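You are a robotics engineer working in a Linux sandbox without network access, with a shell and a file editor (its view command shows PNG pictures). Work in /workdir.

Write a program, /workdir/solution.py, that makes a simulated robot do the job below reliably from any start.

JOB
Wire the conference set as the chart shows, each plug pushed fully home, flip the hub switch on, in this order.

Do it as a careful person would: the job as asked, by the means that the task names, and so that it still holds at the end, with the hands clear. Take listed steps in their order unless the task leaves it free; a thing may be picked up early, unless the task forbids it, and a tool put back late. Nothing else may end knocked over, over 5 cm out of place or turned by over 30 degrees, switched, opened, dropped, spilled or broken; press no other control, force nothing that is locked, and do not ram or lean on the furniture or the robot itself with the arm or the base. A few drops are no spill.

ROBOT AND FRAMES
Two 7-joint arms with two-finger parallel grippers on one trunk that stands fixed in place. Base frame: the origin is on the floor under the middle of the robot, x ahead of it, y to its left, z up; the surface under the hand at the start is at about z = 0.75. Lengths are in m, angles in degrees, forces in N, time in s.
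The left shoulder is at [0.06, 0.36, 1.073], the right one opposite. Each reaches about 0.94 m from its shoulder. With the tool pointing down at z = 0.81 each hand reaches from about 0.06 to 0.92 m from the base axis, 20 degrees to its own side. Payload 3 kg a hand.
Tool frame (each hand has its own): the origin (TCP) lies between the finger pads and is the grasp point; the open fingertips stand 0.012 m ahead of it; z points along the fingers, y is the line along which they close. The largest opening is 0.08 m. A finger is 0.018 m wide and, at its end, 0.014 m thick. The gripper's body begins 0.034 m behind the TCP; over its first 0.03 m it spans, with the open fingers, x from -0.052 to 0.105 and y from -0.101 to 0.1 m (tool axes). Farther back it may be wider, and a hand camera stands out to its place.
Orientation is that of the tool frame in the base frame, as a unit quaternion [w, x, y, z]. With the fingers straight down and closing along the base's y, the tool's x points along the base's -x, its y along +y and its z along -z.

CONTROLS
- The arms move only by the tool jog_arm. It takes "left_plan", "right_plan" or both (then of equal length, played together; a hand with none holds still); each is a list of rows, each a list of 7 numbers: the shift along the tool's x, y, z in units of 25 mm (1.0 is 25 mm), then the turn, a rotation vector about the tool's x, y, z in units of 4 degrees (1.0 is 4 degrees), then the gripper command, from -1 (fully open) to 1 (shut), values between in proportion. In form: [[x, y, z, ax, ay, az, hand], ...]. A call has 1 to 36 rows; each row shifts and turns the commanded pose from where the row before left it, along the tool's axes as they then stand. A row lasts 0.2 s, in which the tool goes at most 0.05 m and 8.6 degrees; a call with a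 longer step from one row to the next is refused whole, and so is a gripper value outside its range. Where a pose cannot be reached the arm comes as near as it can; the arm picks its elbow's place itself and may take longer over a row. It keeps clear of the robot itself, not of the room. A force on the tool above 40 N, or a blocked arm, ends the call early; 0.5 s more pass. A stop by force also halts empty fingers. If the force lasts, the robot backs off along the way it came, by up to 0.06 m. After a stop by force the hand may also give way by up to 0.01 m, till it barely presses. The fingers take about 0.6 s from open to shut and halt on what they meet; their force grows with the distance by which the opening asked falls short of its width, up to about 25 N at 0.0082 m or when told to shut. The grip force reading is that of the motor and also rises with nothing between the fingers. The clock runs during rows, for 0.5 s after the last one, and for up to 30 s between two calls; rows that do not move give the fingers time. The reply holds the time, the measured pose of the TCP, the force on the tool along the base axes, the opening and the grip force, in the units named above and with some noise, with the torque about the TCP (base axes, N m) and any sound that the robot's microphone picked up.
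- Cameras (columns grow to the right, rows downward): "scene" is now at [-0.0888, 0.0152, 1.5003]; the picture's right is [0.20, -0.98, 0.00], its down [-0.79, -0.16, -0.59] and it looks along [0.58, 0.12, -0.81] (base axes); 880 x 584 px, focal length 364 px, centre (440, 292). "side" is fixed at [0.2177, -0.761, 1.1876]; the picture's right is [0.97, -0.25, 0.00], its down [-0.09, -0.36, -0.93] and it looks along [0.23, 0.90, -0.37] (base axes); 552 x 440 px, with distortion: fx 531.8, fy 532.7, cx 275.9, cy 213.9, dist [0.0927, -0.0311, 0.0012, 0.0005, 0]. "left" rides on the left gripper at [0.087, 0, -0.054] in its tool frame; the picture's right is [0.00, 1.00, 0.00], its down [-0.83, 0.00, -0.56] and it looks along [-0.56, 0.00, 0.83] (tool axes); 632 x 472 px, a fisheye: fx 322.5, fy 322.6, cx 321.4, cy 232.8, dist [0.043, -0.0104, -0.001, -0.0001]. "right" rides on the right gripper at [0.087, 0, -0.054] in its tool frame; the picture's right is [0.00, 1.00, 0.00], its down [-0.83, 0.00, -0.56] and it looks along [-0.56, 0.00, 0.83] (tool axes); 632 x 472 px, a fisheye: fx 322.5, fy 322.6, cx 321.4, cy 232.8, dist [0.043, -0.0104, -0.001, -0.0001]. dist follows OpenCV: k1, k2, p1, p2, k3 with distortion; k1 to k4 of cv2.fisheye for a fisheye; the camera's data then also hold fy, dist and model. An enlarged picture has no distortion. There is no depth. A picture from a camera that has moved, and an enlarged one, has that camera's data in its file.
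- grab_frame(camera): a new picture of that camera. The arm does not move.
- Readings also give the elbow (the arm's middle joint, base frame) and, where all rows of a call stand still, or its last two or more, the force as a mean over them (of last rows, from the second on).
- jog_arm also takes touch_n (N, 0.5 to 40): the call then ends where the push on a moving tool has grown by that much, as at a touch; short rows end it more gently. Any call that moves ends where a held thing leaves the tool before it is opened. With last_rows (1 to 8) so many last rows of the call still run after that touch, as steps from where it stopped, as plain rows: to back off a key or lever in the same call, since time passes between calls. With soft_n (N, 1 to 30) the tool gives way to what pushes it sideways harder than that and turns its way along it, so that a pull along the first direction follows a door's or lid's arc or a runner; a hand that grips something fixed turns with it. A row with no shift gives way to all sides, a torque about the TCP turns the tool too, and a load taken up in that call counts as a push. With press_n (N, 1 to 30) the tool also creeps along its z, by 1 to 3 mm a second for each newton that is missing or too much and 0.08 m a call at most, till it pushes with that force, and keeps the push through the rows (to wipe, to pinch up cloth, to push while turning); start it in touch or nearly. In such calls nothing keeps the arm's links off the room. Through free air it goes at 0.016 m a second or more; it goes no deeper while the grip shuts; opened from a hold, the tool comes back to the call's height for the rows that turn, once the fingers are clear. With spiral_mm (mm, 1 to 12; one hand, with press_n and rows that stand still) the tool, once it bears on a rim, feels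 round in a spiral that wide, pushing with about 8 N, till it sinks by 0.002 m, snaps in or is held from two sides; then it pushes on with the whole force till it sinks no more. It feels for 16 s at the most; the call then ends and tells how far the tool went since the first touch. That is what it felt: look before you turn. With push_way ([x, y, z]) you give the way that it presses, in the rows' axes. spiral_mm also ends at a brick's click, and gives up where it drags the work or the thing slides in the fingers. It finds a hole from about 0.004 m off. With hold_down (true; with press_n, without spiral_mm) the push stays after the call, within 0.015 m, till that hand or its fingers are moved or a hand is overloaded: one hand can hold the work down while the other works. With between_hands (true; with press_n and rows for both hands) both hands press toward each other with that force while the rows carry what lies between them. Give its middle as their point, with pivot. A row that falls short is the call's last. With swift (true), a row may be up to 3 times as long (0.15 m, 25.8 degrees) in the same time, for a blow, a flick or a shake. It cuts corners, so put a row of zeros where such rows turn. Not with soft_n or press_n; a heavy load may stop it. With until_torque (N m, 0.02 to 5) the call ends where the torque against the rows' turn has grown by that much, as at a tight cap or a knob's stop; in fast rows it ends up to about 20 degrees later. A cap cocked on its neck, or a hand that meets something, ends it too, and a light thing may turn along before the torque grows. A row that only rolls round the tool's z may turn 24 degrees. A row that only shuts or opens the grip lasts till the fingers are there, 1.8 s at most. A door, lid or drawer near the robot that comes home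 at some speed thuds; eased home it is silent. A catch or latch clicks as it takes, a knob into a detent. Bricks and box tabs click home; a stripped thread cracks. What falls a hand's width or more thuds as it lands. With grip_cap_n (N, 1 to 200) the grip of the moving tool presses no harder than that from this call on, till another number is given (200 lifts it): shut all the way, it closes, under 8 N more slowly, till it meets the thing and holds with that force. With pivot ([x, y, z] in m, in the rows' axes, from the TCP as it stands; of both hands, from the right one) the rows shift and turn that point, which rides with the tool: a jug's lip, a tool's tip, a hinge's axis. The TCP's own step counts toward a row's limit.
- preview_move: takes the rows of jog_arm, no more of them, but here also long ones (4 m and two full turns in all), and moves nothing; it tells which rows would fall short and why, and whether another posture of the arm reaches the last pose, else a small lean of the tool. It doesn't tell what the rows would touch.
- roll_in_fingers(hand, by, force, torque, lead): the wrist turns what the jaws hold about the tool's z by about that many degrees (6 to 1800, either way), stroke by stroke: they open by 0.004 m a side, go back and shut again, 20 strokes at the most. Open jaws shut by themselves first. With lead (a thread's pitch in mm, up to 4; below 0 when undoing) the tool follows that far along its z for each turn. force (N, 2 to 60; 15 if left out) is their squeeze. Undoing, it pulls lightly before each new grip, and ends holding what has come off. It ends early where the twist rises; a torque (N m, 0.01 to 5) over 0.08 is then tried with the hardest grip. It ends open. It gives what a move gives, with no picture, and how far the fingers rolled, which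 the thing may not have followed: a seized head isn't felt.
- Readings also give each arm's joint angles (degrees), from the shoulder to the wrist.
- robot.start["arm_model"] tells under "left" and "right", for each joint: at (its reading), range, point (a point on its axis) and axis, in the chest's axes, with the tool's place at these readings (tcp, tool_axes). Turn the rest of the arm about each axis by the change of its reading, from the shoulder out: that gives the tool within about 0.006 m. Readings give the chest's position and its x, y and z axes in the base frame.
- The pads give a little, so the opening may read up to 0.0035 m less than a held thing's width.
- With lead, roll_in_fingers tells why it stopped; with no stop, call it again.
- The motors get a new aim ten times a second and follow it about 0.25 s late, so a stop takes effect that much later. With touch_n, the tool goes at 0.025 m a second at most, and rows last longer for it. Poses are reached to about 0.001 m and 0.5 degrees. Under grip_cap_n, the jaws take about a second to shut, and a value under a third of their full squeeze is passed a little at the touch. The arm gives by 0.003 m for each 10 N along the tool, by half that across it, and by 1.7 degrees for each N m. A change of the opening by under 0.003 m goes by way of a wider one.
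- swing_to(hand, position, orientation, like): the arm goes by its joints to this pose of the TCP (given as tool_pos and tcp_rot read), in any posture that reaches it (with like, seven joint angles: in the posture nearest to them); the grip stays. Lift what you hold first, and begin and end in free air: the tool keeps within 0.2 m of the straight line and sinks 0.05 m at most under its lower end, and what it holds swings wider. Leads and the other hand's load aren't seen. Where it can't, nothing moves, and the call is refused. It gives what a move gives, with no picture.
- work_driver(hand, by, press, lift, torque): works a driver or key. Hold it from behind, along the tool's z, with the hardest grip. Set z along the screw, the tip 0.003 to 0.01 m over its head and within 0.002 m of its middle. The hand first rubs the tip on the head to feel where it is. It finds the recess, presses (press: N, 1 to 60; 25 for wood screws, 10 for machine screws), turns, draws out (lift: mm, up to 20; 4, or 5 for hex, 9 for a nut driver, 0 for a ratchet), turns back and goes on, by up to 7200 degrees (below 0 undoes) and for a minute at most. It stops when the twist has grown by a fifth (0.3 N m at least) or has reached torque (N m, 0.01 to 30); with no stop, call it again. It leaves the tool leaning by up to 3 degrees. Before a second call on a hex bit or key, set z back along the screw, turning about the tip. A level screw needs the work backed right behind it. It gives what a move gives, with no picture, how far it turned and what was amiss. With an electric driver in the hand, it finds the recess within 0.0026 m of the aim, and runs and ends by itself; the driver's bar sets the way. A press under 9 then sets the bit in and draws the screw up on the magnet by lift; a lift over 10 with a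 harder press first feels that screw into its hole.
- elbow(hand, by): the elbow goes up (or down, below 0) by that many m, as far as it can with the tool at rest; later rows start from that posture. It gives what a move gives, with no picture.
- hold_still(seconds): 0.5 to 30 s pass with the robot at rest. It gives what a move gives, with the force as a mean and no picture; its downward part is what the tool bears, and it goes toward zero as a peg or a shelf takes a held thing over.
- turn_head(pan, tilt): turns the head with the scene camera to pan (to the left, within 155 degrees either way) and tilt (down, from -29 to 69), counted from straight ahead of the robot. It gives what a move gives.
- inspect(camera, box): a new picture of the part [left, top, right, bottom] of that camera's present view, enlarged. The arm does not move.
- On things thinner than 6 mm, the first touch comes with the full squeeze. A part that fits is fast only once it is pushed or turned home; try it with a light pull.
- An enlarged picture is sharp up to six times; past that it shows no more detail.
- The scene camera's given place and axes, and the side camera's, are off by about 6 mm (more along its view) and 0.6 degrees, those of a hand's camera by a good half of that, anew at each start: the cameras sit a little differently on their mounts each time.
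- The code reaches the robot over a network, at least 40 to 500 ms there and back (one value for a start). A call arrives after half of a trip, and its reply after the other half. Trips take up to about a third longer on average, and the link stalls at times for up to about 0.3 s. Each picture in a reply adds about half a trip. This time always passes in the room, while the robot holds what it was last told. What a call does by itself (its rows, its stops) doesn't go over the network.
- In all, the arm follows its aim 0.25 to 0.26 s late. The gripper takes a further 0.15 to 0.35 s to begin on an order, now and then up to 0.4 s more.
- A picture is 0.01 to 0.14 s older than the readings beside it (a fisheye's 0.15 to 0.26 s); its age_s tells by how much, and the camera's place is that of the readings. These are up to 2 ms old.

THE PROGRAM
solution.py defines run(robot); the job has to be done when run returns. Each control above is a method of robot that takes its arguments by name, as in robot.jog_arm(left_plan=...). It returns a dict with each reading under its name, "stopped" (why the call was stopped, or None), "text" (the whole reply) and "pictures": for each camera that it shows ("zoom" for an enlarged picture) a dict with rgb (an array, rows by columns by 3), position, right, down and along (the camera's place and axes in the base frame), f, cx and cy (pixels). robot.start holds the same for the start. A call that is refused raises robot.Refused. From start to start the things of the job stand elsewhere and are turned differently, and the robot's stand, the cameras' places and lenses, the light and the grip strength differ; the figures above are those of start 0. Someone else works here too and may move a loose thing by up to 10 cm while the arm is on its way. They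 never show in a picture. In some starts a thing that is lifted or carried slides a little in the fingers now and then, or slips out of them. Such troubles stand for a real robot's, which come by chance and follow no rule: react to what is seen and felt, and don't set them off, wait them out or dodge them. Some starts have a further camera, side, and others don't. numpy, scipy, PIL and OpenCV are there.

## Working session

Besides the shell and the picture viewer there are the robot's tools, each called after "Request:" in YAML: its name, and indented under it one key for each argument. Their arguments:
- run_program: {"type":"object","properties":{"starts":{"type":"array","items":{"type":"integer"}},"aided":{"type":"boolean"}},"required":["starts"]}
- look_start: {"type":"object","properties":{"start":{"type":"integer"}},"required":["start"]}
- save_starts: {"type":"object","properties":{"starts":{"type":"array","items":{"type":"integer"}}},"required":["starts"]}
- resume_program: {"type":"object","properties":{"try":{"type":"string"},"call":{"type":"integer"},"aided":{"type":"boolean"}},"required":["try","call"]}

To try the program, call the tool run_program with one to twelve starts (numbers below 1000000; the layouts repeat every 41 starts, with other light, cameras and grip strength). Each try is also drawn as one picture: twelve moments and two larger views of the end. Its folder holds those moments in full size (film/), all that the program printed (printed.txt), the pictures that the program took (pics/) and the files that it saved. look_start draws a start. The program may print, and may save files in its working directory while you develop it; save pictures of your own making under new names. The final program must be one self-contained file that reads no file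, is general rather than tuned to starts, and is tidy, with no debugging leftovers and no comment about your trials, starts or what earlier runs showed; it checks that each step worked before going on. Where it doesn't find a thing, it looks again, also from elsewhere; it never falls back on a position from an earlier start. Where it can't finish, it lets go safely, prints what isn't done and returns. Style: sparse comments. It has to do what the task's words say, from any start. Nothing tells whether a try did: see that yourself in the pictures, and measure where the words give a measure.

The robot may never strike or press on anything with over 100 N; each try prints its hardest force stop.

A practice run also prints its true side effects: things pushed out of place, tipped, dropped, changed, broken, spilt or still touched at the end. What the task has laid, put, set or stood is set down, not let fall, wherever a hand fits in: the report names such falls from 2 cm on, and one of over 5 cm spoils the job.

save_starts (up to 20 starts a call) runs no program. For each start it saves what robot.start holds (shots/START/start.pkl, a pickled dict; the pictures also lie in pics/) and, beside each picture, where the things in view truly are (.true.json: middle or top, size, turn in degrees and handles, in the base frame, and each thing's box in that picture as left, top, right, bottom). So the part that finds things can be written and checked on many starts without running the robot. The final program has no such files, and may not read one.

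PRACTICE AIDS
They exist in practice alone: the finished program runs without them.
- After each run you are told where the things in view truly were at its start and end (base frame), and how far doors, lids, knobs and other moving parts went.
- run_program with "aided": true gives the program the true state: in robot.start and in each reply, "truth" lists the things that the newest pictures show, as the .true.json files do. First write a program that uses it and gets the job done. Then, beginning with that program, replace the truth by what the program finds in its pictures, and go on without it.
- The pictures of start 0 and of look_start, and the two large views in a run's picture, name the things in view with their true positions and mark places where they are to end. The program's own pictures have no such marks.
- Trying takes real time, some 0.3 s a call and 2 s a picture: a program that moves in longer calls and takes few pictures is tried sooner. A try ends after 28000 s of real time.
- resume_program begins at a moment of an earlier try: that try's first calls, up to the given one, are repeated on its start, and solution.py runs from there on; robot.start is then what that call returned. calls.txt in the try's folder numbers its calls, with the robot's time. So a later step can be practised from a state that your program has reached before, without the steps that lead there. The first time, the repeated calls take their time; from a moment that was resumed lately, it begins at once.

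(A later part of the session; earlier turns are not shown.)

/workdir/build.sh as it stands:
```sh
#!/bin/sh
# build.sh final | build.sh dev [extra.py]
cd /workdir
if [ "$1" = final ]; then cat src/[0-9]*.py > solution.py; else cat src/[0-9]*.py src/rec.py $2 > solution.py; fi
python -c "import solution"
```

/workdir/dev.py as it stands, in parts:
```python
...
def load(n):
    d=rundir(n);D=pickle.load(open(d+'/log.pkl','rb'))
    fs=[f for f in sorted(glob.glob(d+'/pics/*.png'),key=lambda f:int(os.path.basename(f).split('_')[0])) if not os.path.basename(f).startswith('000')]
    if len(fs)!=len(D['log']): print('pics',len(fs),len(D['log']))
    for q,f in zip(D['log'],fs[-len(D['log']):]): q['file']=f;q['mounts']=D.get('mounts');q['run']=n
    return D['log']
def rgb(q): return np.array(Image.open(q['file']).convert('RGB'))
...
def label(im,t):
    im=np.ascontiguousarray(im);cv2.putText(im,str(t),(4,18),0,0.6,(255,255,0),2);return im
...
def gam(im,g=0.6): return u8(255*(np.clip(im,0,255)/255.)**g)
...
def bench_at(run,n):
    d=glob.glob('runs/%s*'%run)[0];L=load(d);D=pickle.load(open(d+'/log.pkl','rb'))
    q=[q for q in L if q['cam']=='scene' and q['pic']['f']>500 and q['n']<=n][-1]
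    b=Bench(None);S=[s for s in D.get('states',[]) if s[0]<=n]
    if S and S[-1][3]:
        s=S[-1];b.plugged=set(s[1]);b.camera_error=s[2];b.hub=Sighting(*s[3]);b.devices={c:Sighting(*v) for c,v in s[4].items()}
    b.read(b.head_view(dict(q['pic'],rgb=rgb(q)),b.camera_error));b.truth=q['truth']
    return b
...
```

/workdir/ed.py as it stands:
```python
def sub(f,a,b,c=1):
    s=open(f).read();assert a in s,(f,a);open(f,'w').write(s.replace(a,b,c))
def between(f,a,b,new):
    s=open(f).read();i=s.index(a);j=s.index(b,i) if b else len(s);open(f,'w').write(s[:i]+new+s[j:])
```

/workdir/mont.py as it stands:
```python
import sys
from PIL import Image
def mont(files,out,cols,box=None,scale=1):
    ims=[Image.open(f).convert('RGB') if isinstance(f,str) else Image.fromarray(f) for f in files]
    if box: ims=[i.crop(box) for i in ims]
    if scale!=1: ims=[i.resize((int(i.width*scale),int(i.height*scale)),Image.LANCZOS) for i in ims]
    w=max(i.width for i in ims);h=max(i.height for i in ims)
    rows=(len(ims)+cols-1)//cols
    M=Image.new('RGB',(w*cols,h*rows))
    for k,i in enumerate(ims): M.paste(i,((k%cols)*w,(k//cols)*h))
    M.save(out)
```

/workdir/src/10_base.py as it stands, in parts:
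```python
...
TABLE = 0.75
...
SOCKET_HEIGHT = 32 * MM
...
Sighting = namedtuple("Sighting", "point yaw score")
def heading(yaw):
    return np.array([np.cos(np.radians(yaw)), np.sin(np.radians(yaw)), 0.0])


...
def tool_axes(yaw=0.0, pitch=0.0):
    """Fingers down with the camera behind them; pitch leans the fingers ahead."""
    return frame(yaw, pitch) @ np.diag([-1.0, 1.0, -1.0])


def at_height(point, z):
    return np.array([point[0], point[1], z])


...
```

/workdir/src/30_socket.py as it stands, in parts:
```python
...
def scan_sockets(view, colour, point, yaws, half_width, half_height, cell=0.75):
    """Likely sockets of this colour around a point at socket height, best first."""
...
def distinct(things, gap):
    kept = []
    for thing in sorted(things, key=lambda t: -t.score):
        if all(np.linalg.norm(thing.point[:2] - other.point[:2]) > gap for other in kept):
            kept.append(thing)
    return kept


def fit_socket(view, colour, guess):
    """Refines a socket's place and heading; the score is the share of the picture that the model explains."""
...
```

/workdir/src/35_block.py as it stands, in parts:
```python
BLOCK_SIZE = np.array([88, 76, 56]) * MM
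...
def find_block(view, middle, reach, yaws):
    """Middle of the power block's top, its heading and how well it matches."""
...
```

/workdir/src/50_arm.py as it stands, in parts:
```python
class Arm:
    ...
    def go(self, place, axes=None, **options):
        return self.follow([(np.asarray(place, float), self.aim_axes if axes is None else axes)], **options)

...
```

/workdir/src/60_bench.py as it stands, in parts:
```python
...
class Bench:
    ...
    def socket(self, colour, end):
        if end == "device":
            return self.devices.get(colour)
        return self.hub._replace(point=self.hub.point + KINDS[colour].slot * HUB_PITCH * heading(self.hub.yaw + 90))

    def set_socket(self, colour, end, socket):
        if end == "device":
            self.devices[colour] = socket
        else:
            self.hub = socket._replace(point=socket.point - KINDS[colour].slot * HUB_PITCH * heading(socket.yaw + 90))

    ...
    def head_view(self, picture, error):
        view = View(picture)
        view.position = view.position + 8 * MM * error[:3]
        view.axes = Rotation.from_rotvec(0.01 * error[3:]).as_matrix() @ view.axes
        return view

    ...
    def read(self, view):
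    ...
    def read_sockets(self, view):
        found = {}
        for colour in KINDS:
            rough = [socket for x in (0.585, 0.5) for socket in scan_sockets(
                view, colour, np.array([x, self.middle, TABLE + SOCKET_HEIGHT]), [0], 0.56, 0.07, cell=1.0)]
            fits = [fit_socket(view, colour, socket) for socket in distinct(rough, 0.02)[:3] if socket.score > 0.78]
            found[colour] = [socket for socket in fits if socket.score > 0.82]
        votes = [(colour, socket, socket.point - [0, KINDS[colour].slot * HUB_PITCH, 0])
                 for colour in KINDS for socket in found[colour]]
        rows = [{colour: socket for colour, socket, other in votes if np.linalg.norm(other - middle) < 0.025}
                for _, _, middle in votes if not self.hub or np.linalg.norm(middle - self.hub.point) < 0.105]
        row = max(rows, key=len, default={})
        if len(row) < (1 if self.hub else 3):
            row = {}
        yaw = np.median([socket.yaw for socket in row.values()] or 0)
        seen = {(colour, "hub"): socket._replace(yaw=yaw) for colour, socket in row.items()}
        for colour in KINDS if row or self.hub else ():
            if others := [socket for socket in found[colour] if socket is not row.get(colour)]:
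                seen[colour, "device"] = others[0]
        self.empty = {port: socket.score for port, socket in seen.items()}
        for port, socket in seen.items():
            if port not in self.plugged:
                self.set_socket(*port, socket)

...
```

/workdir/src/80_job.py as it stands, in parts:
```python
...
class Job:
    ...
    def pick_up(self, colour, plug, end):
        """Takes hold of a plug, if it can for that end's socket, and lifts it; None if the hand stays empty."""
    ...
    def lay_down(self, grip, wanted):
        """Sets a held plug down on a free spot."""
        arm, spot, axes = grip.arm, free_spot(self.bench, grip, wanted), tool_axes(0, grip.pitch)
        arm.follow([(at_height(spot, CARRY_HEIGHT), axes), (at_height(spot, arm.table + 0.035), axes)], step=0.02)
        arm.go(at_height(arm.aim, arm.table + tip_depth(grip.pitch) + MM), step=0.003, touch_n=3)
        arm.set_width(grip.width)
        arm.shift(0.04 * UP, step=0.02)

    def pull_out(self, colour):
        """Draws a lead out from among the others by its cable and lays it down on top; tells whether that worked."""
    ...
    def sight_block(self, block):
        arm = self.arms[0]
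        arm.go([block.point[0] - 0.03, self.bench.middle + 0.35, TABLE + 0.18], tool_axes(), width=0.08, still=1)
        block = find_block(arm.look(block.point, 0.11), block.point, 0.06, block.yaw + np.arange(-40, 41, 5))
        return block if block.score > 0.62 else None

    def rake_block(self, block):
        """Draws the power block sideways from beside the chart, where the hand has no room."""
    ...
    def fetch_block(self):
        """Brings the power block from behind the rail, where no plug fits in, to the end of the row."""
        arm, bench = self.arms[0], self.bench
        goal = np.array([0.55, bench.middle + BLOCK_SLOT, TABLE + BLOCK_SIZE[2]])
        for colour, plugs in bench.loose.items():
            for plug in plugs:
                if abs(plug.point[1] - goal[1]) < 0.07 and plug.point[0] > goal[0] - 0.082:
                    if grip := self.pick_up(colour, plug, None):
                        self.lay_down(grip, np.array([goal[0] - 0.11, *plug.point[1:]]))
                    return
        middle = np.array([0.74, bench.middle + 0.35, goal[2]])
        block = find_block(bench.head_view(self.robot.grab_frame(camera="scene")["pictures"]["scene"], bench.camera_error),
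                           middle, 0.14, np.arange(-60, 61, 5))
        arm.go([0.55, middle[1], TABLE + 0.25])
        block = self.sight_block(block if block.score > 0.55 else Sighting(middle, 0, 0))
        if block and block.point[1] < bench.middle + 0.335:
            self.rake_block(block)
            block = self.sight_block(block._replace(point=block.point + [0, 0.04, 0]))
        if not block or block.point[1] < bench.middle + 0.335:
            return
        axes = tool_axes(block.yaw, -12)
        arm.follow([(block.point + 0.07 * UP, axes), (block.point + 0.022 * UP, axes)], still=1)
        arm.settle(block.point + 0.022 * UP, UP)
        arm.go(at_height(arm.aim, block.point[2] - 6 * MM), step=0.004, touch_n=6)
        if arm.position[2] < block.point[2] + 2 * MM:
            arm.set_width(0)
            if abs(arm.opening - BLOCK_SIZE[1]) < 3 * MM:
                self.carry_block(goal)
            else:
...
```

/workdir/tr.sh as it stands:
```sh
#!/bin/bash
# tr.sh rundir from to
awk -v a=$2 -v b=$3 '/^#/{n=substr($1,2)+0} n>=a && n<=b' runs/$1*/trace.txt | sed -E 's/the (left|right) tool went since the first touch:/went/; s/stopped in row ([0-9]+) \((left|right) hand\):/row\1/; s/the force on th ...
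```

```bash
cd /workdir; ./tr.sh 023 46 58 | cut -c1-170; ./tr.sh 023 199 219 | cut -c1-150;  ./tr.sh 023 234 262 | grep -v -E "rest|rise"| cut -c1-150; python - <<'E'
exec(open('dev.py').read())
L=load(23)
Q=[q for q in L if q['cam']=='scene' and q['pic']['f']>500]
print([q['n'] for q in Q])
Q=[Q[0]]+[q for q in Q if 170<q['n']<360]
w=600
ims=[label(cv2.resize(gam(rgb(q)),None,fx=w/rgb(q).shape[1],fy=w/rgb(q).shape[1],interpolation=cv2.INTER_AREA)[int(w*0.1):],'%s %s'%(q['n'],q['tag'])) for q in Q]
a=rgb(Q[0]);print(a.shape);h,W=a.shape[:2]
ims.append(cv2.resize(gam(a[int(h*.2):int(h*.42),int(W*.08):int(W*.34)]),(600,338)))
mont(ims,'v/a.png',3)
E
```

```text
#46 80.7 l rest [ 449.6 370.1 1219.9] F [0.3, 0.3, 0.7] w 0.0192 [ 0 -30 -1 127 0 84 -1] e359 
 > bench 47 plugged 2 empty 7 [2, 2, 0, 2, 2]
 > find_block S([620.8 404.7] 19.5 0.84)
#49 85.5 l fetch_block [ 548.8 370.3 1000.5] F [0.0, -0.2, 0.9] w 0.0192 
#50 87.1 l sight_block [591.5 369.5 928.3] F [0.3, 0.0, -0.1] w 0.0796 
 > find_block S([619.2 403.1] 19.5 0.77)
#52 90.2 l fetch_block [618.7 402.8 830.5] F [0.0, 0.0, 0.8] w 0.0796 row7 LIMIT 40 N 
#53 91.5 l fetch_block [619.1 402.8 830.4] F [0.2, 0.4, 0.6] w 0.0796 touch
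 > fetch_block None
#54 93.0 l rise [617.5 403.2 978.1] F [-0.2, 0.8, -0.1] w 0.0796 
#55 95.3 l rest [ 449.5 371.2 1219.5] F [-0.1, -0.6, -0.4] w 0.0796 [ 0 -31 -2 127 -1 83 -1] e360 
 > bench 56 plugged 2 empty 7 [2, 2, 0, 2, 2]
 > find_block S([620.8 404.7] 19.5 0.84)
#58 100.3 l fetch_block [ 552.7 372.4 1001.5] F [1.3, 0.1, 0.1] w 0.0796 
#199 330.7 l pick_up [485.9 -83.9 824.2] F [-0.2, 0.3, -0.8] w 0.0157 
 > pick_up white hub Grip(l [485. -84.] yaw -69 p0 roll 8 style (False, 0, 0) hold [-18. 0. 10.4])
#200 333.1 l sight_socket [508.1 14.7 860. ] F [0.2, 0.1, -1.1] w 0.0157 [ 51 22 -13 124 9 35 32] e222 
 > find_socket white S([572.8 57.7] 1.4 0.99)
#202 335.7 l push_in [539.6 57.4 791.7] F [0.4, 0.1, -0.9] w 0.0157 
#203 336.7 l push_in [540.8 57.3 793.1] F [-0.2, -0.6, -0.9] w 0.0157 
#204 339.4 l push_in [551.4 56.8 793.5] F [2.6, -1.6, -0.9] w 0.0157 touch
#205 341.1 l push_in [552.6 57. 793.2] F [2.4, -0.7, -0.3] w 0.0157 touch
#206 342.6 l pin_is_in [552.1 56.9 793.3] F [0.4, 0.8, 0.6] w 0.0157 touch
#207 343.6 l pin_is_in [552.1 56.9 793.3] F [0.3, -0.2, 0.2] w 0.0157 
 > pin_is_in True
 > push_in True
#208 345.0 l push_by_boot [552.1 57.1 793.4] F [0.4, -0.6, -0.5] w 0.0225 
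#209 346.4 l push_by_boot [528.4 55.8 787.2] F [0.2, -0.5, 0.5] w 0.0225 
#210 347.8 l push_by_boot [528.6 55.9 787.1] F [0.6, -1.0, 0.9] w 0.0063 
#211 350.6 l push_by_boot [535.9 56.2 786. ] F [0.8, 1.6, 0.3] w 0.0058 heard: snap touch
 > push_by_boot None
#212 351.8 l let_go [535.9 56.2 786. ] F [0.0, 0.1, -0.7] w 0.024 
#213 353.4 l let_go [506.6 57.3 846.1] F [-0.1, 0.7, -0.8] w 0.024 
#214 354.8 l wire_end [475. 56.2 982.1] F [-0.5, -0.2, 0.1] w 0.024 [ 52 1 -16 132 0 48 37] e308 
#215 357.4 l rest [ 450. 369.4 1220.1] F [-0.8, 0.2, -0.6] w 0.024 [ 0 -30 -1 127 0 84 -1] e360 
#216 359.6 r rest [ 449.2 -329.9 1219.6] F [0.1, 1.1, 0.7] w 0.0305 [ 1 -30 2 127 1 84 3] e-358 
 > bench 217 plugged 4 empty 5 [2, 0, 0, 2, 2]
 > best_grip green hub Grip(r [ 433. -270.] yaw -4 p0 roll 0 style (False, 0, 0) hold [-18. 0. 5.8])
#218 363.2 r hover [ 432.7 -270.2 980.1] F [-0.4, 0.3, 0.2] w 0.0305 [ 20 -21 -6 156 -3 46 20] e-380 [ 20 -21 -6 156 -3 46 20]
#219 364.8 r hover [ 431.5 -270.3 843.9] F [-0.8, 0.1, 0.2] w 0.0232 [ 20 2 -7 159 1 19 17] e-336 
 > fit_plug green S([ 435.2 -272.1] -4.0 0.85)
 > best_grip green hub Grip(r [ 431. -272.] yaw -4 p0 roll 0 style (False, 0, 0) hold [-18. 0. 5.8])
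#234 391.0 r wire_end [501. -59. 978.8] F [0.9, 0.1, 0.0] w 0.0233 [ 34 4 0 128 0 48 34] e-298 
 > bench 236 plugged 5 empty 4 [2, 0, 0, 2, 1]
 > best_grip green device Grip(r [ 425. -327.] yaw -51 p25 roll 0 style (False, 25, 0) hold [-30. 0. 8.])
#237 400.6 r hover [ 425.1 -327.1 979.8] F [0.3, -0.4, 0.4] w 0.0233 [ 132 65 -107 163 56 48 26] e-102 [ 132 65 -107 163 55 48 26]
#238 402.1 r hover [ 424.8 -326.6 844.8] F [0.0, -0.2, 0.5] w 0.0233 [114 53 -74 160 81 26 18] e-83 
 > fit_plug green S([ 435.3 -341.4] -49.5 0.83)
 > best_grip green device Grip(r [ 425. -329.] yaw -50 p25 roll 0 style (False, 25, 0) hold [-30. 0. 8.])
#240 404.6 r set_fingers [ 424.8 -328.9 781.6] F [-0.3, -0.6, -0.2] w 0.0233 
#241 407.0 r set_fingers [ 424.6 -328.5 767.6] F [0.2, 0.8, 0.6] w 0.0233 
#242 408.4 r pick_up [ 424.1 -329.1 806. ] F [0.8, 0.7, 0.2] w 0.0233 
 > pick_up green device None
 > bench 245 plugged 5 empty 4 [2, 0, 0, 2, 1]
 > best_grip green device Grip(r [ 432. -337.] yaw -51 p0 roll 0 style (True, 0, 0) hold [-18. 0. 5.8])
#246 419.7 r hover [ 433.7 -336.2 980.3] F [0.4, -0.4, -0.6] w 0.0233 [ 0 -23 4 157 2 46 53] e-354 [ 1 -23 3 157 1 46 54]
#247 421.3 r hover [ 431.7 -339.1 842.3] F [-0.1, 0.3, 0.2] w 0.0233 [ -1 1 4 161 0 18 54] e-354 
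 > fit_plug green S([ 435. -341.3] -49.0 0.84)
 > best_grip green device Grip(r [ 432. -338.] yaw -49 p0 roll 0 style (True, 0, 0) hold [-18. 0. 5.8])
#249 423.8 r set_fingers [ 431.7 -337.9 777.3] F [-0.5, -0.3, 0.8] w 0.0233 
#250 426.2 r set_fingers [ 432.8 -338.1 764.4] F [0.5, -0.5, -0.6] w 0.0233 
#251 427.6 r pick_up [ 432.7 -338.1 764.3] F [0.2, -0.8, 0.4] w 0.015 
#252 430.6 r pick_up [ 433.7 -337.8 824.1] F [0.5, 0.1, 0.0] w 0.015 
 > pick_up green device Grip(r [ 433. -338.] yaw -49 p0 roll 0 style (True, 0, 0) hold [-18. 0. 7.6])
#253 432.4 r lay_down [ 461.1 -287. 783.6] F [-0.3, -0.4, 0.1] w 0.0151 
#254 435.1 r lay_down [ 459.9 -287.5 764.6] F [1.2, -0.2, 0.8] w 0.0151 touch
#255 440.9 r lay_down [ 459.9 -287.5 764.6] F [-0.1, 0.9, -0.1] w 0.0233 
#256 442.3 r lay_down [ 462.5 -286.9 806.2] F [0.7, 0.1, 0.0] w 0.0233 
 > lay_down None
 > bench 259 plugged 5 empty 4 [2, 0, 0, 2, 1]
 > best_grip green device Grip(l [ 476. -269.] yaw -47 p25 roll 0 style (False, 25, -10) hold [-30. 0. 8.])
#260 450.1 r make_room [ 500.3 -478.4 1370.1] F [-0.1, 0.9, 0.1] w 0.0233 
#261 453.6 l hover [ 477. -268.6 979.8] F [0.0, -0.3, 1.4] w 0.024 [56 31 0 96 -9 28 17] e165 [57 31 0 97 -8 28 16]
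#262 456.7 l hover [ 476.8 -271.4 845.2] F [-0.1, 0.0, 0.1] w 0.0262 [ 58 45 -2 95 -11 16 20] e126 
 > fit_plug green S([ 486.9 -278.6] -40.0 0.81)
 > best_grip green device Grip(l [ 475. -268.] yaw -50 p25 roll 0 style (False, 25, -10) hold [-30. 0. 8.])
[9, 29, 47, 56, 66, 76, 86, 96, 106, 117, 126, 136, 147, 158, 169, 190, 217, 236, 245, 259, 278, 298, 315, 342, 356, 366]
(584, 880, 3)
```

View /workdir/v/a.png

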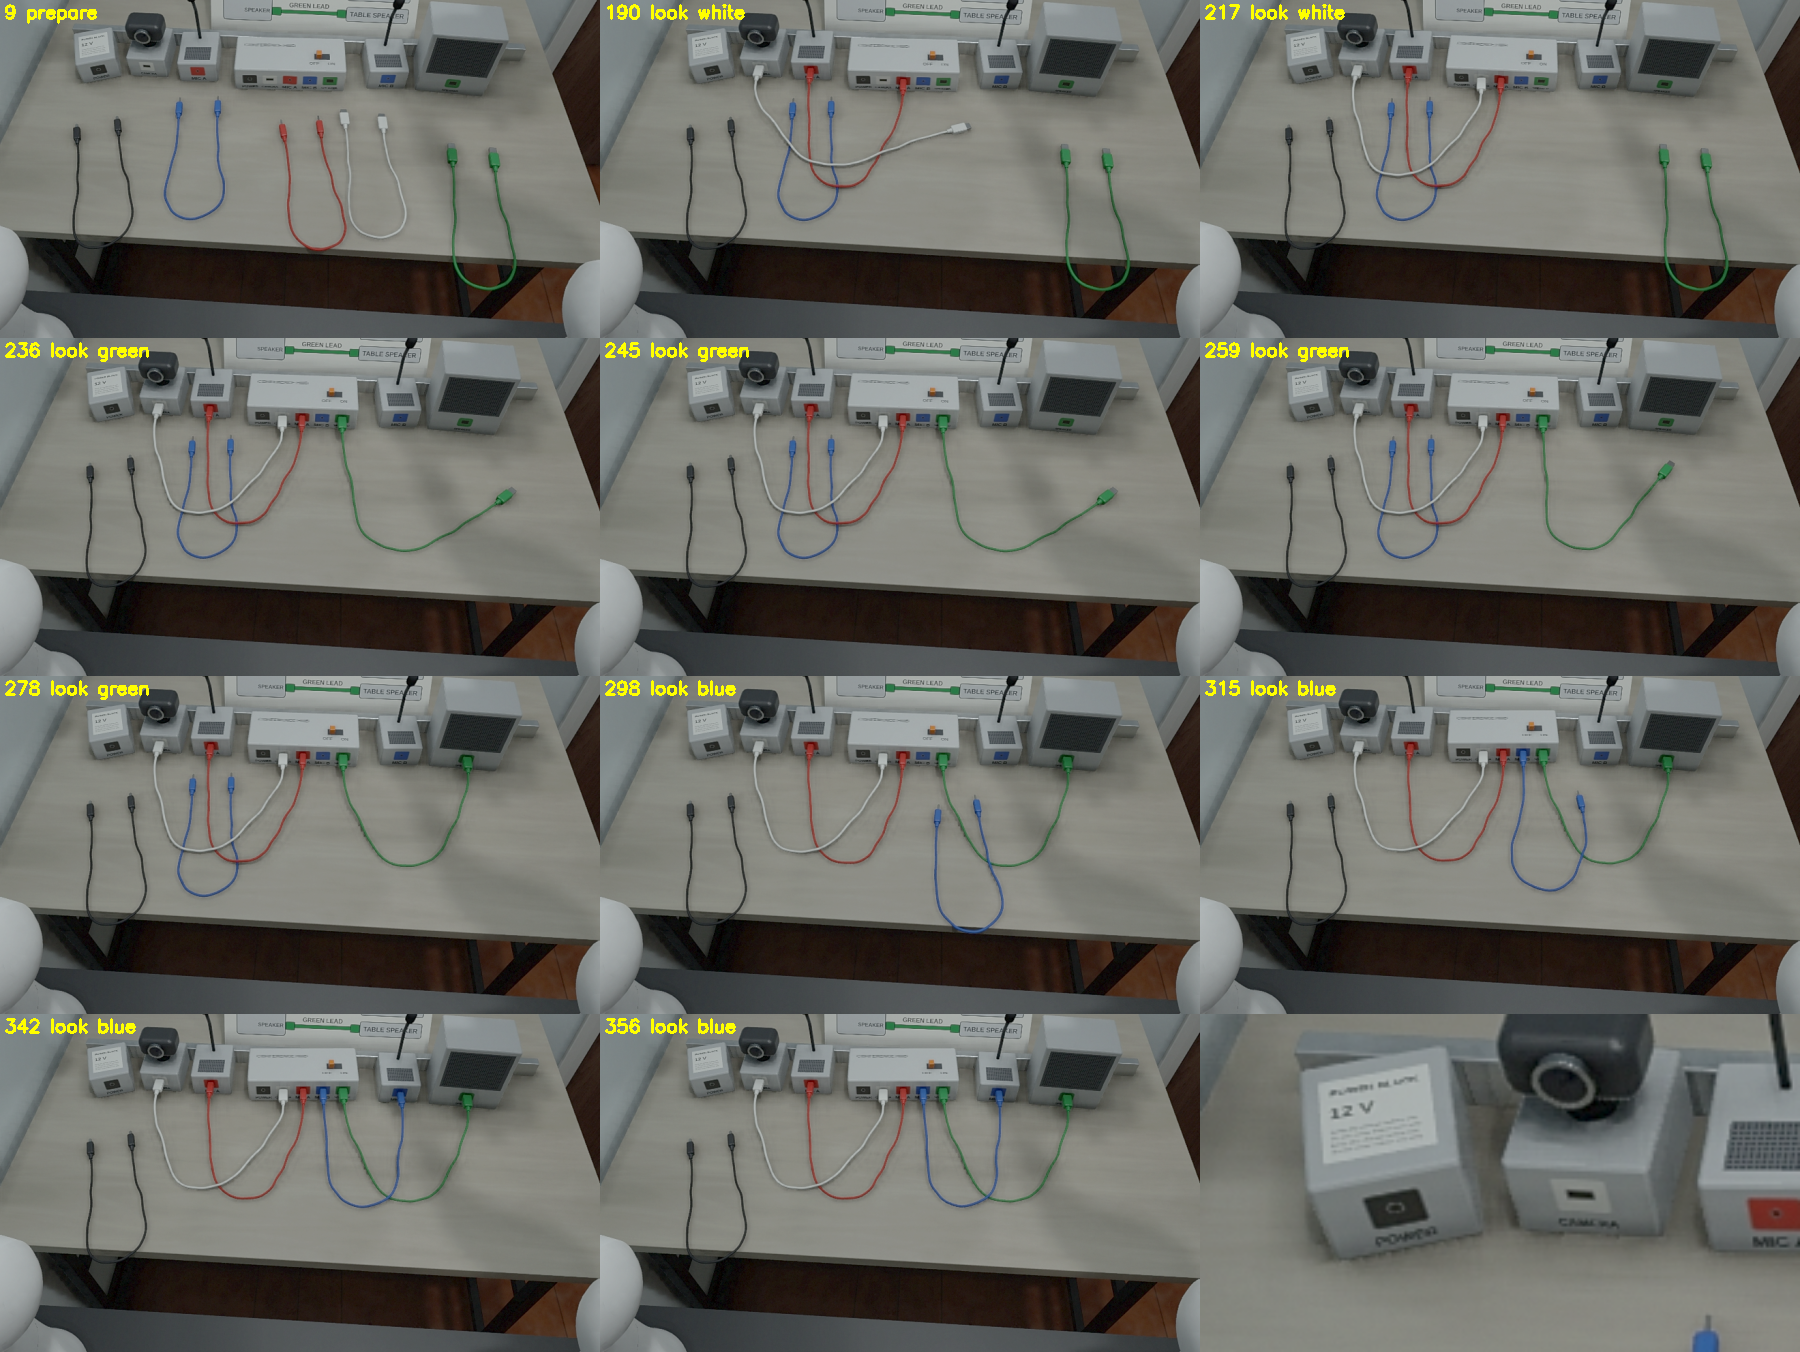

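```bash
cd /workdir && cat src/30_socket.py src/35_block.py; ./tr.sh 023 323 353 | grep -v -E "rest|rise"| cut -c1-130; python - <<'E'
exec(open('dev.py').read())
for n in (9,47,190):
    b=bench_at('023',n)
    for yaws in ([0],[15]):
        r=[s for s in distinct(scan_sockets(b.view,'black',np.array([0.585,b.middle,TABLE+SOCKET_HEIGHT]),yaws,0.56,0.07,cell=1.0),0.02)[:3]]
        print(n,yaws,[(s.point[:2].round(3),round(s.score,2),round(fit_socket(b.view,'black',s).score,2),round(fit_socket(b.view,'black',s).yaw)) for s in r])
E
```

```text
def box_distance(a, b, half_a, half_b, radius):
    da, db = np.abs(a) - half_a + radius, np.abs(b) - half_b + radius
    return np.hypot(np.maximum(da, 0), np.maximum(db, 0)) + np.minimum(np.maximum(da, db), 0) - radius


def face_parts(colour, a, b, soft):
    """Shares of plate, rim and hole at a (sideways) and b (upward), in mm from a socket's middle."""
    size = KINDS[colour].hole
    hole = np.hypot(a, b) - size[0] if len(size) == 1 else box_distance(a, b, *size, 0)
    plate = box_distance(a, b + 1, 13.5, 11.5, 4 if colour == "green" else 2)
    return [0.5 - 0.5 * np.tanh(d / soft) for d in (plate, hole - 0.65, hole)]


def face_template(colour, cell):
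    paint = {"black": (30, 30, 28), "white": (122, 122, 116), "red": (125, 25, 22), "blue": (25, 52, 125),
             "green": (25, 88, 38)}[colour]
    a, b = np.meshgrid(np.arange(-18, 18.01, cell), np.arange(15, -15.01, -cell))
    image = np.full(a.shape + (3,), 100.0)
    for share, rgb in zip(face_parts(colour, a, b, cell), (paint, (95, 95, 95), (25, 24, 22))):
        image += share[..., None] * (np.array(rgb) - image)
    return tones(image)


def scan_sockets(view, colour, point, yaws, half_width, half_height, cell=0.75):
    """Likely sockets of this colour around a point at socket height, best first."""
    template = face_template(colour, cell)
    a, b = np.meshgrid(np.arange(-half_width / MM - 18, half_width / MM + 18, cell),
                       np.arange(half_height / MM + 15, -half_height / MM - 15, -cell))
    rows, columns = (n // 2 for n in template.shape[:2])
    energy = ((template - template.mean((0, 1))) ** 2).sum()
    found = []
    for yaw in yaws:
        grid = point + (a[..., None] * heading(yaw + 90) + b[..., None] * UP) * MM
        image = tones(view.sample(grid, cell * MM))
        gain = cv2.matchTemplate(image, template, cv2.TM_CCOEFF) / energy
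        score = cv2.matchTemplate(image, template, cv2.TM_CCOEFF_NORMED) * np.clip(gain / 0.4, 0, 1)
        for i, j in zip(*np.nonzero((score > 0.45) & (score == ndimage.maximum_filter(score, 15)))):
            if view.shows(grid[i + rows, j + columns]):
                found.append(Sighting(view.slide_to(grid[i + rows, j + columns], point[2]), yaw, float(score[i, j])))
    return distinct(found, 20 * MM)


def distinct(things, gap):
    kept = []
    for thing in sorted(things, key=lambda t: -t.score):
        if all(np.linalg.norm(thing.point[:2] - other.point[:2]) > gap for other in kept):
            kept.append(thing)
    return kept


def fit_socket(view, colour, guess):
    """Refines a socket's place and heading; the score is the share of the picture that the model explains."""
    a, b = np.meshgrid(np.arange(-17, 17.01, 0.4), np.arange(-15.5, 14, 0.4))
    soft = max(0.35, 1.5 * np.linalg.norm(guess.point - view.position) / view.focal[0] / MM)
    point, yaw = guess.point, guess.yaw
    for blur in (1.2, 0.3):
        grid = point + (a[..., None] * heading(yaw + 90) + b[..., None] * UP) * MM
        seen = ndimage.minimum_filter(view.shows(grid), 1 + 2 * int(blur / 0.3))
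        if seen.mean() < 0.3:
            return guess._replace(score=0.0)
        colours = cv2.GaussianBlur(view.sample(grid, 0.4 * MM), (0, 0), blur / 0.4)[seen].astype(float)
        rays, level = grid[seen] - view.position, np.stack([np.ones_like(a), a, b], -1)[seen]

        def misfit(x):
            middle, way = point + [x[0] * MM, x[1] * MM, 0], heading(yaw + x[2])
            hits = (view.position - middle + rays * ((middle - view.position) @ way / (rays @ way))[:, None]) / MM
            parts = face_parts(colour, hits @ np.cross(UP, way), hits[:, 2], np.hypot(soft, 1.2 * blur))
            basis = np.column_stack([level, *parts, parts[0] * level[:, 1], parts[0] * level[:, 2]])
            return (colours - basis @ np.linalg.solve(basis.T @ basis + 1e-3 * np.eye(8), basis.T @ colours)).ravel()

        fit = least_squares(misfit, np.zeros(3), method="lm", x_scale=[1, 1, 3], max_nfev=40, ftol=1e-4)
        point, yaw = point + [fit.x[0] * MM, fit.x[1] * MM, 0], yaw + fit.x[2]
    plain = colours - level @ np.linalg.lstsq(level, colours, rcond=None)[0]
    return Sighting(point, yaw, 1 - (fit.fun ** 2).sum() / ((plain ** 2).sum() + 1e-6))


def foot_heading(view, socket):
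    """Heading of a device from the dark line where its front meets the table."""
    a, b = np.arange(-26, 26.1, 0.5), np.arange(-37, -26, 0.2)
    way = heading(socket.yaw)
    grid = socket.point + (a[:, None, None] * np.cross(UP, way) + b[:, None] * UP) * MM
    grey = ndimage.gaussian_filter(tones(view.sample(grid, 0.2 * MM))[..., 0], (1.5, 2), order=(0, 1), mode="nearest")
    heights, strength = strongest(-grey, b)
    tilts, levels = (g.reshape(-1, 1) for g in np.meshgrid(np.arange(-0.1, 0.1, 0.004), b))
    near = (np.abs(heights - levels - tilts * a) < 0.25) & (strength > 0.02)
    near = near[near.sum(1).argmax()]
    if near.sum() < 45:
        return socket.yaw
    line = np.polyfit(a[near], heights[near], 1)
    right, left = (view.slide_to(socket.point + (s * np.cross(UP, way) + np.polyval(line, s) * UP) * MM,
                                 socket.point[2] - SOCKET_HEIGHT) for s in (-26, 26))
    return np.degrees(np.arctan2(right[0] - left[0], left[1] - right[1]))


def find_socket(view, colour, guess, half_width=15 * MM, half_height=12 * MM):
    for rough in scan_sockets(view, colour, guess.point, guess.yaw + np.array([-12, 0, 12]), half_width, half_height)[:2]:
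        socket = fit_socket(view, colour, rough)
        if rough.score > 0.6 and socket.score > 0.8:
            return socket._replace(yaw=foot_heading(view, socket))
    return None


BLOCK_SIZE = np.array([88, 76, 56]) * MM
BLOCK_SLOT = 0.39


def level_grid(middle, yaw, half_length, half_width, cell):
    """Points of a level patch; rows run along the heading, columns to its left."""
    a, b = np.meshgrid(*(np.arange(-int(h / cell), int(h / cell) + 1) * cell for h in (half_length, half_width)),
                       indexing="ij")
    return middle + a[..., None] * heading(yaw) + b[..., None] * heading(yaw + 90)


def block_template(cell):
    """The power block's top: a light label with a title, the voltage and small print."""
    a, b, _ = np.moveaxis(level_grid(np.zeros(3), 0, 0.040, 0.034, cell), -1, 0) / MM
    patches = [(0, 0, 30, 27.5, 0.35), (20.5, 0, 2.2, 22, -0.35), (5.5, 12, 4, 11, -0.3), (-15.5, 1.5, 8.5, 21.5, -0.1)]
    return sum(tone * (0.5 - 0.5 * np.tanh(box_distance(a - at_a, b - at_b, half_a, half_b, 0) * MM / cell))
               for at_a, at_b, half_a, half_b, tone in patches).astype(np.float32)


def edges(grey, blur):
    return np.tanh(np.stack([ndimage.gaussian_filter(grey, blur, order=o, mode="nearest") for o in ((1, 0), (0, 1))],
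                            -1) * blur * 10)


def find_block(view, middle, reach, yaws):
    """Middle of the power block's top, its heading and how well it matches."""
    best = Sighting(middle, 0.0, -1.0)
    for cell in (2 * MM, 0.5 * MM):
        template, best = edges(block_template(cell), 2 * MM / cell), best._replace(score=-1.0)
        rows, columns = (n // 2 for n in template.shape[:2])
        for yaw in yaws:
            grid = level_grid(middle, yaw, reach + 0.04, reach + 0.034, cell)
            image = edges(tones(view.sample(grid, 3 * MM))[..., 0], 2 * MM / cell)
            gain = cv2.matchTemplate(image, template, cv2.TM_CCOEFF) / (template.var() * template.size)
            score = cv2.matchTemplate(image, template, cv2.TM_CCOEFF_NORMED) * np.clip(gain / 0.4, 0, 1)
            i, j = np.unravel_index(score.argmax(), score.shape)
            if score[i, j] > best.score:
                best = Sighting(grid[i + rows, j + columns], yaw, float(score[i, j]))
        middle, reach, yaws = best.point, 5 * MM, best.yaw + np.arange(-5, 5.1, 0.5)
    return best
#323 596.7 l pick_up [ 484.2 -127.5 824.5] F [-0.5, 0.3, 0.9] w 0.0108 
 > pick_up blue device Grip(l [ 483. -128.] yaw 9 p20 roll 0 style (False, 20, 0) hold [-26. 0. 10.7])
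#324 598.5 l sight_socket [ 527.4 -119.7 880. ] F [-0.9, -0.4, 0.4] w 0.0108 [ 47 30 0 109 -30 30 72] e190 
 > find_socket blue S([ 590.1 -166.3] 3.7 0.99)
#326 601.2 l push_in [ 543.8 -168.9 793.9] F [0.4, 0.4, 0.9] w 0.0108 
#327 602.2 l push_in [ 545.8 -168.7 792.7] F [0.0, 0.1, -0.5] w 0.0108 
#328 605.5 l push_in [ 561.7 -167.8 791. ] F [-1.3, 2.5, -0.3] w 0.0108 touch
#329 607.1 l push_in [ 561.8 -167.6 790.9] F [0.2, 1.3, -0.5] w 0.0108 touch
#330 609.5 l pin_is_in [ 561.8 -167.8 797.1] F [1.3, 0.3, -4.3] w 0.0108 
#331 610.9 l pin_is_in [ 560.9 -168. 792.2] F [-2.5, 0.0, -0.8] w 0.0108 
 > pin_is_in True
 > push_in True
#332 612.3 l push_by_boot [ 561.9 -167.8 792.5] F [0.3, -0.1, 0.7] w 0.018 
#333 613.7 l push_by_boot [ 544.1 -168.3 784.9] F [0.1, 0.0, -0.1] w 0.018 
#334 615.1 l push_by_boot [ 544.1 -168.5 784.3] F [-0.6, -1.2, 0.4] w 0.0062 
#335 617.6 l push_by_boot [ 544.9 -168.6 783.6] F [-1.7, 1.2, 1.0] w 0.006 touch
#336 620.5 l push_by_boot [ 546.2 -169.7 784. ] F [-2.8, 3.0, 0.4] w 0.0061 touch
 > push_by_boot None
#337 621.7 l let_go [ 547.3 -169.8 783.8] F [-0.3, -0.3, 0.3] w 0.0194 
#338 623.5 l let_go [ 517.2 -172.5 843.8] F [0.9, -0.2, -0.8] w 0.0194 
#339 624.9 l wire_end [ 487.5 -174. 976.1] F [-0.2, 0.5, -1.1] w 0.0194 [ 53 24 2 103 -25 45 74] e193 
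 > bench 342 plugged 8 empty 1 [2, 0, 0, 0, 0]
 > boot_grip blue device Grip(r [ 548. -169.] yaw 4 p0 roll 0 style None hold None)
#343 633.7 r hover [ 532.2 -169.1 979.5] F [-0.4, 0.2, 0.0] w 0.0194 [ 22 0 0 133 0 47 18] e-328 [ 26 3 -4 130 0 48 18]
#344 635.3 r hover [ 532.6 -172.7 866. ] F [0.7, -0.3, -0.1] w 0.0194 [ 25 13 -3 136 1 30 17] e-298 
#345 636.5 r press_home [ 532.5 -172.6 865.9] F [0.2, 0.1, 0.4] w 0.0194 
 > fit_plug blue S([ 574.2 -164.3] 4.7 0.55)
#347 639.3 r press_home [ 546.3 -168.3 807.4] F [-0.6, 0.2, 0.7] w 0.0194 
#348 640.3 r press_home [ 546.5 -166.3 809. ] F [0.0, 0.0, -0.4] w 0.0194 
#349 642.1 r press_home [ 546.1 -165.2 785.7] F [-0.6, 0.2, -1.3] w 0.0194 
#350 643.5 r press_home [ 546. -164.9 786. ] F [-0.3, 0.4, 0.3] w 0.0051 
#351 646.3 r press_home [ 550.1 -163.3 784.8] F [-0.4, 2.1, -0.1] w 0.0051 heard: snap touch
#352 647.7 r let_go [ 551.1 -164.4 784.9] F [-0.1, 0.4, -0.8] w 0.0187 
#353 649.2 r let_go [ 520.3 -167.1 845.6] F [0.0, -0.9, 0.0] w 0.0187 
 > press_home blue device None
9 [0] [(array([0.577, 0.389]), 0.74, np.float64(0.96), 19), (array([0.657, 0.148]), 0.63, np.float64(0.79), 13), (array([0.628, 0.356]), 0.49, np.float64(0.52), 70)]
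9 [15] [(array([ 0.666, -0.097]), 0.52, np.float64(0.58), -2), (array([0.43 , 0.391]), 0.46, np.float64(0.68), 89), (array([0.453, 0.317]), 0.46, np.float64(0.53), 4)]
47 [0] [(array([0.579, 0.39 ]), 0.74, np.float64(0.96), 19), (array([0.657, 0.148]), 0.6, np.float64(0.62), 5), (array([0.649, 0.363]), 0.48, np.float64(0.71), 38)]
47 [15] [(array([ 0.673, -0.098]), 0.51, np.float64(0.52), -2), (array([0.433, 0.384]), 0.46, np.float64(0.58), 30), (array([0.455, 0.318]), 0.45, np.float64(0.55), 7)]
190 [0] [(array([0.579, 0.39 ]), 0.74, np.float64(0.96), 19), (array([0.657, 0.148]), 0.59, np.float64(0.58), 4), (array([0.651, 0.363]), 0.49, np.float64(0.6), -27)]
190 [15] [(array([ 0.673, -0.098]), 0.51, np.float64(0.51), -2), (array([0.433, 0.384]), 0.46, np.float64(0.57), 30), (array([ 0.661, -0.114]), 0.46, np.float64(0.51), -31)]
```

```bash
cd /workdir && python - <<'E'
from ed import *
f='src/60_bench.py'
sub(f,'''            fits = [fit_socket(view, colour, socket) for socket in distinct(rough, 0.02)[:3] if socket.score > 0.78]
            found[colour] = [socket for socket in fits if socket.score > 0.82]
''','''            fits = [(fit_socket(view, colour, socket), socket.score) for socket in distinct(rough, 0.02)[:3] if socket.score > 0.66]
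            found[colour] = [socket for socket, score in fits if socket.score > max(0.82, 1.62 - score)]
''')
f='src/80_job.py'
between(f,'        for colour, plugs in bench.loose.items():\n            for plug in plugs:\n                if abs(plug.point[1] - goal[1])','        axes = tool_axes(block.yaw, -12)','''        middle = np.array([0.72, bench.middle + 0.35, goal[2]])
        block = find_block(bench.head_view(self.robot.grab_frame(camera="scene")["pictures"]["scene"], bench.camera_error),
                           middle, 0.16, np.arange(-60, 61, 5))
        arm.go([0.55, middle[1], TABLE + 0.25])
        block = self.sight_block(block if block.score > 0.55 else Sighting(middle, 0, 0))
        if block and block.point[0] < bench.rear + 0.09:
            front = block.point - BLOCK_SIZE[0] / 2 * heading(block.yaw)
            bench.set_socket("black", "device", block._replace(point=at_height(front, TABLE + SOCKET_HEIGHT)))
            return
        if block and block.point[1] < bench.middle + 0.335:
            self.rake_block(block)
            block = self.sight_block(block._replace(point=block.point + [0, 0.04, 0]))
        if not block or block.point[1] < bench.middle + 0.335:
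            return
''')
sub(f,'''        middle = np.array([0.72, bench.middle + 0.35, goal[2]])
''','''        for colour, plugs in bench.loose.items():
            for plug in plugs:
                if abs(plug.point[1] - goal[1]) < 0.07 and plug.point[0] > goal[0] - 0.082:
                    if grip := self.pick_up(colour, plug, None):
                        self.lay_down(grip, np.array([goal[0] - 0.11, *plug.point[1:]]))
                    else:
                        self.pull_out(colour)
                    return
        middle = np.array([0.72, bench.middle + 0.35, goal[2]])
''')
E
cat reg.py | head -40
```

```text
# regression of head plug detection and hand fit against truth
exec(open('dev.py').read())
def head_reg(runs):
    miss=false=flip=n=0;bad=[];lens={c:[] for c in KINDS}
    for r in runs:
        d=glob.glob('runs/%s*'%r)[0]
        for q in load(d):
            if q['cam']!='scene' or q['pic']['f']<500 or not q['truth'] or not q['tag'].startswith(('look','prepare')): continue
            b=bench_at(r,q['n'])
            for c in KINDS:
                T=[p for p in true_plugs(q['truth'],c) if p.point[2]<0.775]
                if T:
                    l=trace_lead(b,c);lens[c].append(0 if l is None else len(l)*5)
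                for p in T:
                    n+=1;m=[s for s in b.loose[c] if np.linalg.norm(s.point-p.point)<0.02]
                    if not m: miss+=1;bad.append((r[-3:],q['n'],c,'miss'))
                    elif abs(wrap(m[0].yaw-p.yaw))>40: flip+=1;bad.append((r[-3:],q['n'],c,'flip'))
                for s in b.loose[c]:
                    if not any(np.linalg.norm(s.point-p.point)<0.02 for p in T): false+=1;bad.append((r[-3:],q['n'],c,'false',round(s.score,2)))
    print('n',n,'miss',miss,'false',false,'flip',flip,bad[:30]);print({c:(min(v),int(np.median(v)),max(v)) for c,v in lens.items() if v})
if __name__=='__main__': head_reg(sys.argv[1:])
```

```bash
cd /workdir && ./build.sh dev
```

```text
(no output)
```

Request:
run_program:
  starts: [46]
  aided: true

```text
start 46: the program ran to its end; ended at 541 s after 327 calls; force stops 0; side effects: none; picture: runs/024_start46/film.png
truly, at the start (base frame, m): black lead middle [0.3, 0.285, 0.752]; black plug middle [0.417, 0.363, 0.756], turned -71.0 degrees; black plug middle [0.44, 0.295, 0.756], turned -71.0 degrees; white lead middle [0.321, -0.116, 0.752]; white plug middle [0.456, -0.077, 0.755], turned -89.0 degrees; white plug middle [0.457, -0.149, 0.755], turned -89.0 degrees; red lead middle [0.385, 0.01, 0.752]; red plug middle [0.524, 0.036, 0.756], turned -94.0 degrees; red plug middle [0.519, -0.036, 0.756], turned -90.0 degrees; blue lead middle [0.346, 0.029, 0.754]; blue plug middle [0.437, 0.138, 0.756], turned -58.0 degrees; blue plug middle [0.478, 0.078, 0.756], turned -60.0 degrees; green lead middle [0.383, -0.362, 0.752]; green plug middle [0.48, -0.259, 0.756], turned -58.0 degrees; green plug middle [0.518, -0.319, 0.756], turned -58.0 degrees; hub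 switch middle [0.617, -0.048, 0.814], slid to 0.0 (shut 0.0, open 0.012)
truly, at the end (base frame, m): black lead middle [0.467, 0.24, 0.762]; black plug middle [0.578, 0.398, 0.78], turned -90.0 degrees; black plug middle [0.579, 0.084, 0.781], turned -90.0 degrees; white lead middle [0.454, 0.167, 0.765]; white plug middle [0.578, 0.285, 0.782], turned -91.0 degrees; white plug middle [0.579, 0.045, 0.782], turned -89.0 degrees; red lead middle [0.448, 0.093, 0.762]; red plug middle [0.577, 0.19, 0.782], turned -99.0 degrees; red plug middle [0.581, 0.008, 0.782], turned -89.0 degrees; blue lead middle [0.448, -0.11, 0.765]; blue plug middle [0.581, -0.03, 0.782], turned -90.0 degrees; blue plug middle [0.581, -0.171, 0.782], turned -92.0 degrees; green lead middle [0.447, -0.18, 0.763]; green plug middle [0.581, -0.068, 0.782], turned -90.0 degrees; green plug middle [0.569, -0.294, 0.781], turned -88.0 degrees; hub switch middle [0.63, -0.058, 0.814], slid to 0.012 (shut 0.0, open 0.012)
truly, parts that move: hub switch slides from 0 (shut) to 12 (open) mm: 0 at the start, 0 to 12 on the way, 12 at the end
19:red in | 37:red in | 54:bla in | 70:bla- 81:bla in | 98:whi in | 117:whi in | 136:gre in | 153:gre in | 181:pull-blu 193:blu in | 210:blu in | All ten plugs are home and the hub is switched on.
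clock 540.8 calls 327
```

```bash
cd /workdir; ./tr.sh 024 64 72 | cut -c1-150; ./tr.sh 024 219 330 | grep -v -E "rest|rise|hover|let_go|None$" | cut -c1-100 | awk '/fit_plug/{print} /press_home/{if($0~/w 0.00/)print} /switch|slider/{print}'
```

```text
#64 104.5 l hover [438.8 294.7 980.2] F [0.0, 0.1, 0.2] w 0.019 [ 10 -21 0 155 0 46 10] e363 [ 10 -21 0 155 0 45 10]
#65 106.0 l hover [438.6 293.6 843.9] F [0.3, -0.8, 0.1] w 0.019 [ 9 2 1 159 0 19 10] e343 
 > fit_plug black S([442.6 294.1] -3.0 0.56)
 > best_grip black hub Grip(l [439. 294.] yaw -3 p0 roll 0 style (False, 0, 0) hold [-18. 0. 6.3])
#67 108.1 l set_fingers [439. 295.1 779.2] F [0.2, -0.1, 0.1] w 0.019 
#68 109.4 l set_fingers [439. 294.9 773.9] F [0.3, 0.1, -0.2] w 0.019 touch
#69 110.3 l set_fingers [439. 294.9 773.8] F [0.0, 0.0, -0.5] w 0.019 
#70 111.5 l pick_up [437.7 294.4 814.4] F [-0.4, 1.4, 0.1] w 0.019 
 > pick_up black hub None
#71 112.9 l rise [435.9 295.6 982.3] F [0.0, -0.3, -0.3] w 0.019 
#72 114.6 l rest [ 449.9 357.5 1219.9] F [-0.3, -0.3, -0.4] w 0.019 [ 0 -30 0 127 0 84 0] e360 
 > bench 73 plugged 3 empty 8 [1, 2, 0, 2, 2]
 > best_grip black hub Grip(l [439. 296.] yaw -8 p8 roll 0 style (False, 8, 0) hold [-22. 0. 7.3])
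 > fit_plug black S([584.8 405.7] -2.0 0.34)
 > fit_plug white S([576.4 285.8] -0.8 0.82)
#236 420.7 l press_home [546.9 286.3 784.8] F [-0.4, -0.4, -0.2] w 0.0048 
#237 422.6 l press_home [547.1 286. 784.1] F [0.1, 0.1, 0.3] w 0.0048 touch
 > fit_plug red S([573.3 191.8] -9.2 0.53)
#245 432.3 l press_home [547.1 196.3 786.9] F [0.4, 0.1, 0.1] w 0.0058 
#246 434.1 l press_home [547.1 195.1 786.3] F [0.5, -0.7, 1.5] w 0.0058 touch
 > fit_plug black S([577.4 85.2] 19.8 0.48)
 > fit_plug white S([570.9 42.6] 2.3 0.83)
#264 456.7 r press_home [542.6 40.6 786.9] F [-0.5, 0.4, -0.1] w 0.0047 
#265 459.1 r press_home [549.2 44.4 785.7] F [0.2, 2.2, 0.0] w 0.0045 touch
 > fit_plug red S([578.7 7.7] 1.3 0.48)
#274 469.8 r press_home [551.4 5.4 786.2] F [-0.6, 1.2, 0.5] w 0.0054 
#275 471.6 r press_home [551.7 6.5 785.5] F [-0.4, 0.7, 0.6] w 0.0054 touch
 > fit_plug blue S([578.8 -29.9] -0.2 0.51)
#284 481.6 r press_home [550.4 -31. 785.3] F [0.8, 0.4, -0.5] w 0.0045 
#285 483.2 r press_home [550.4 -30.7 784.9] F [0.5, -0.9, 1.0] w 0.0045 touch
 > fit_plug green S([578.8 -67.5] -0.2 0.52)
#292 491.4 r press_home [551.8 -68.3 784.9] F [-0.3, 1.0, 0.3] w 0.0053 
#293 493.1 r press_home [552. -68.4 784.3] F [-0.8, -0.6, 0.0] w 0.0052 touch
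 > fit_plug blue S([ 579.1 -171.2] -1.2 0.45)
#301 502.6 r press_home [ 549.2 -169.7 785. ] F [-0.4, 0.2, 0.1] w 0.0055 
#302 504.3 r press_home [ 549.3 -170.5 784.8] F [-0.4, -1.8, 0.7] w 0.0055 touch
 > fit_plug green S([ 566.7 -293.5] 2.0 0.45)
#310 514.0 r press_home [ 535. -294.9 785.5] F [0.1, -0.2, -0.6] w 0.0053 
#311 515.6 r press_home [ 535.6 -295.2 784.7] F [0.5, 0.0, 2.2] w 0.0048 touch
#317 526.6 r switch_on [562. -30.9 900.8] F [0.0, 1.0, 0.0] w 0.05 
 > find_slider [ 0.6321 -0.0463 0.8142]
#319 529.0 r switch_on [627.9 3. 838.9] F [-0.8, -0.5, 0.6] w 0.05 
#320 530.4 r switch_on [628. 2.7 823.5] F [-0.2, 0.4, 0.9] w 0.05 
#321 533.4 r switch_on [628.9 -13.8 823.1] F [0.1, 1.3, -0.4] w 0.0499 heard: click touch
#322 534.2 r switch_on [629.1 -8.9 823. ] F [-0.2, -0.6, -0.2] w 0.0501 
#323 535.4 r switch_on [629.2 -7.6 863.6] F [1.0, -0.1, -0.2] w 0.0501 
#324 537.4 r switch_on [562.9 -32.5 903.2] F [-0.3, 0.1, -0.6] w 0.0501 
 > find_slider [ 0.6318 -0.0582 0.8142]
```

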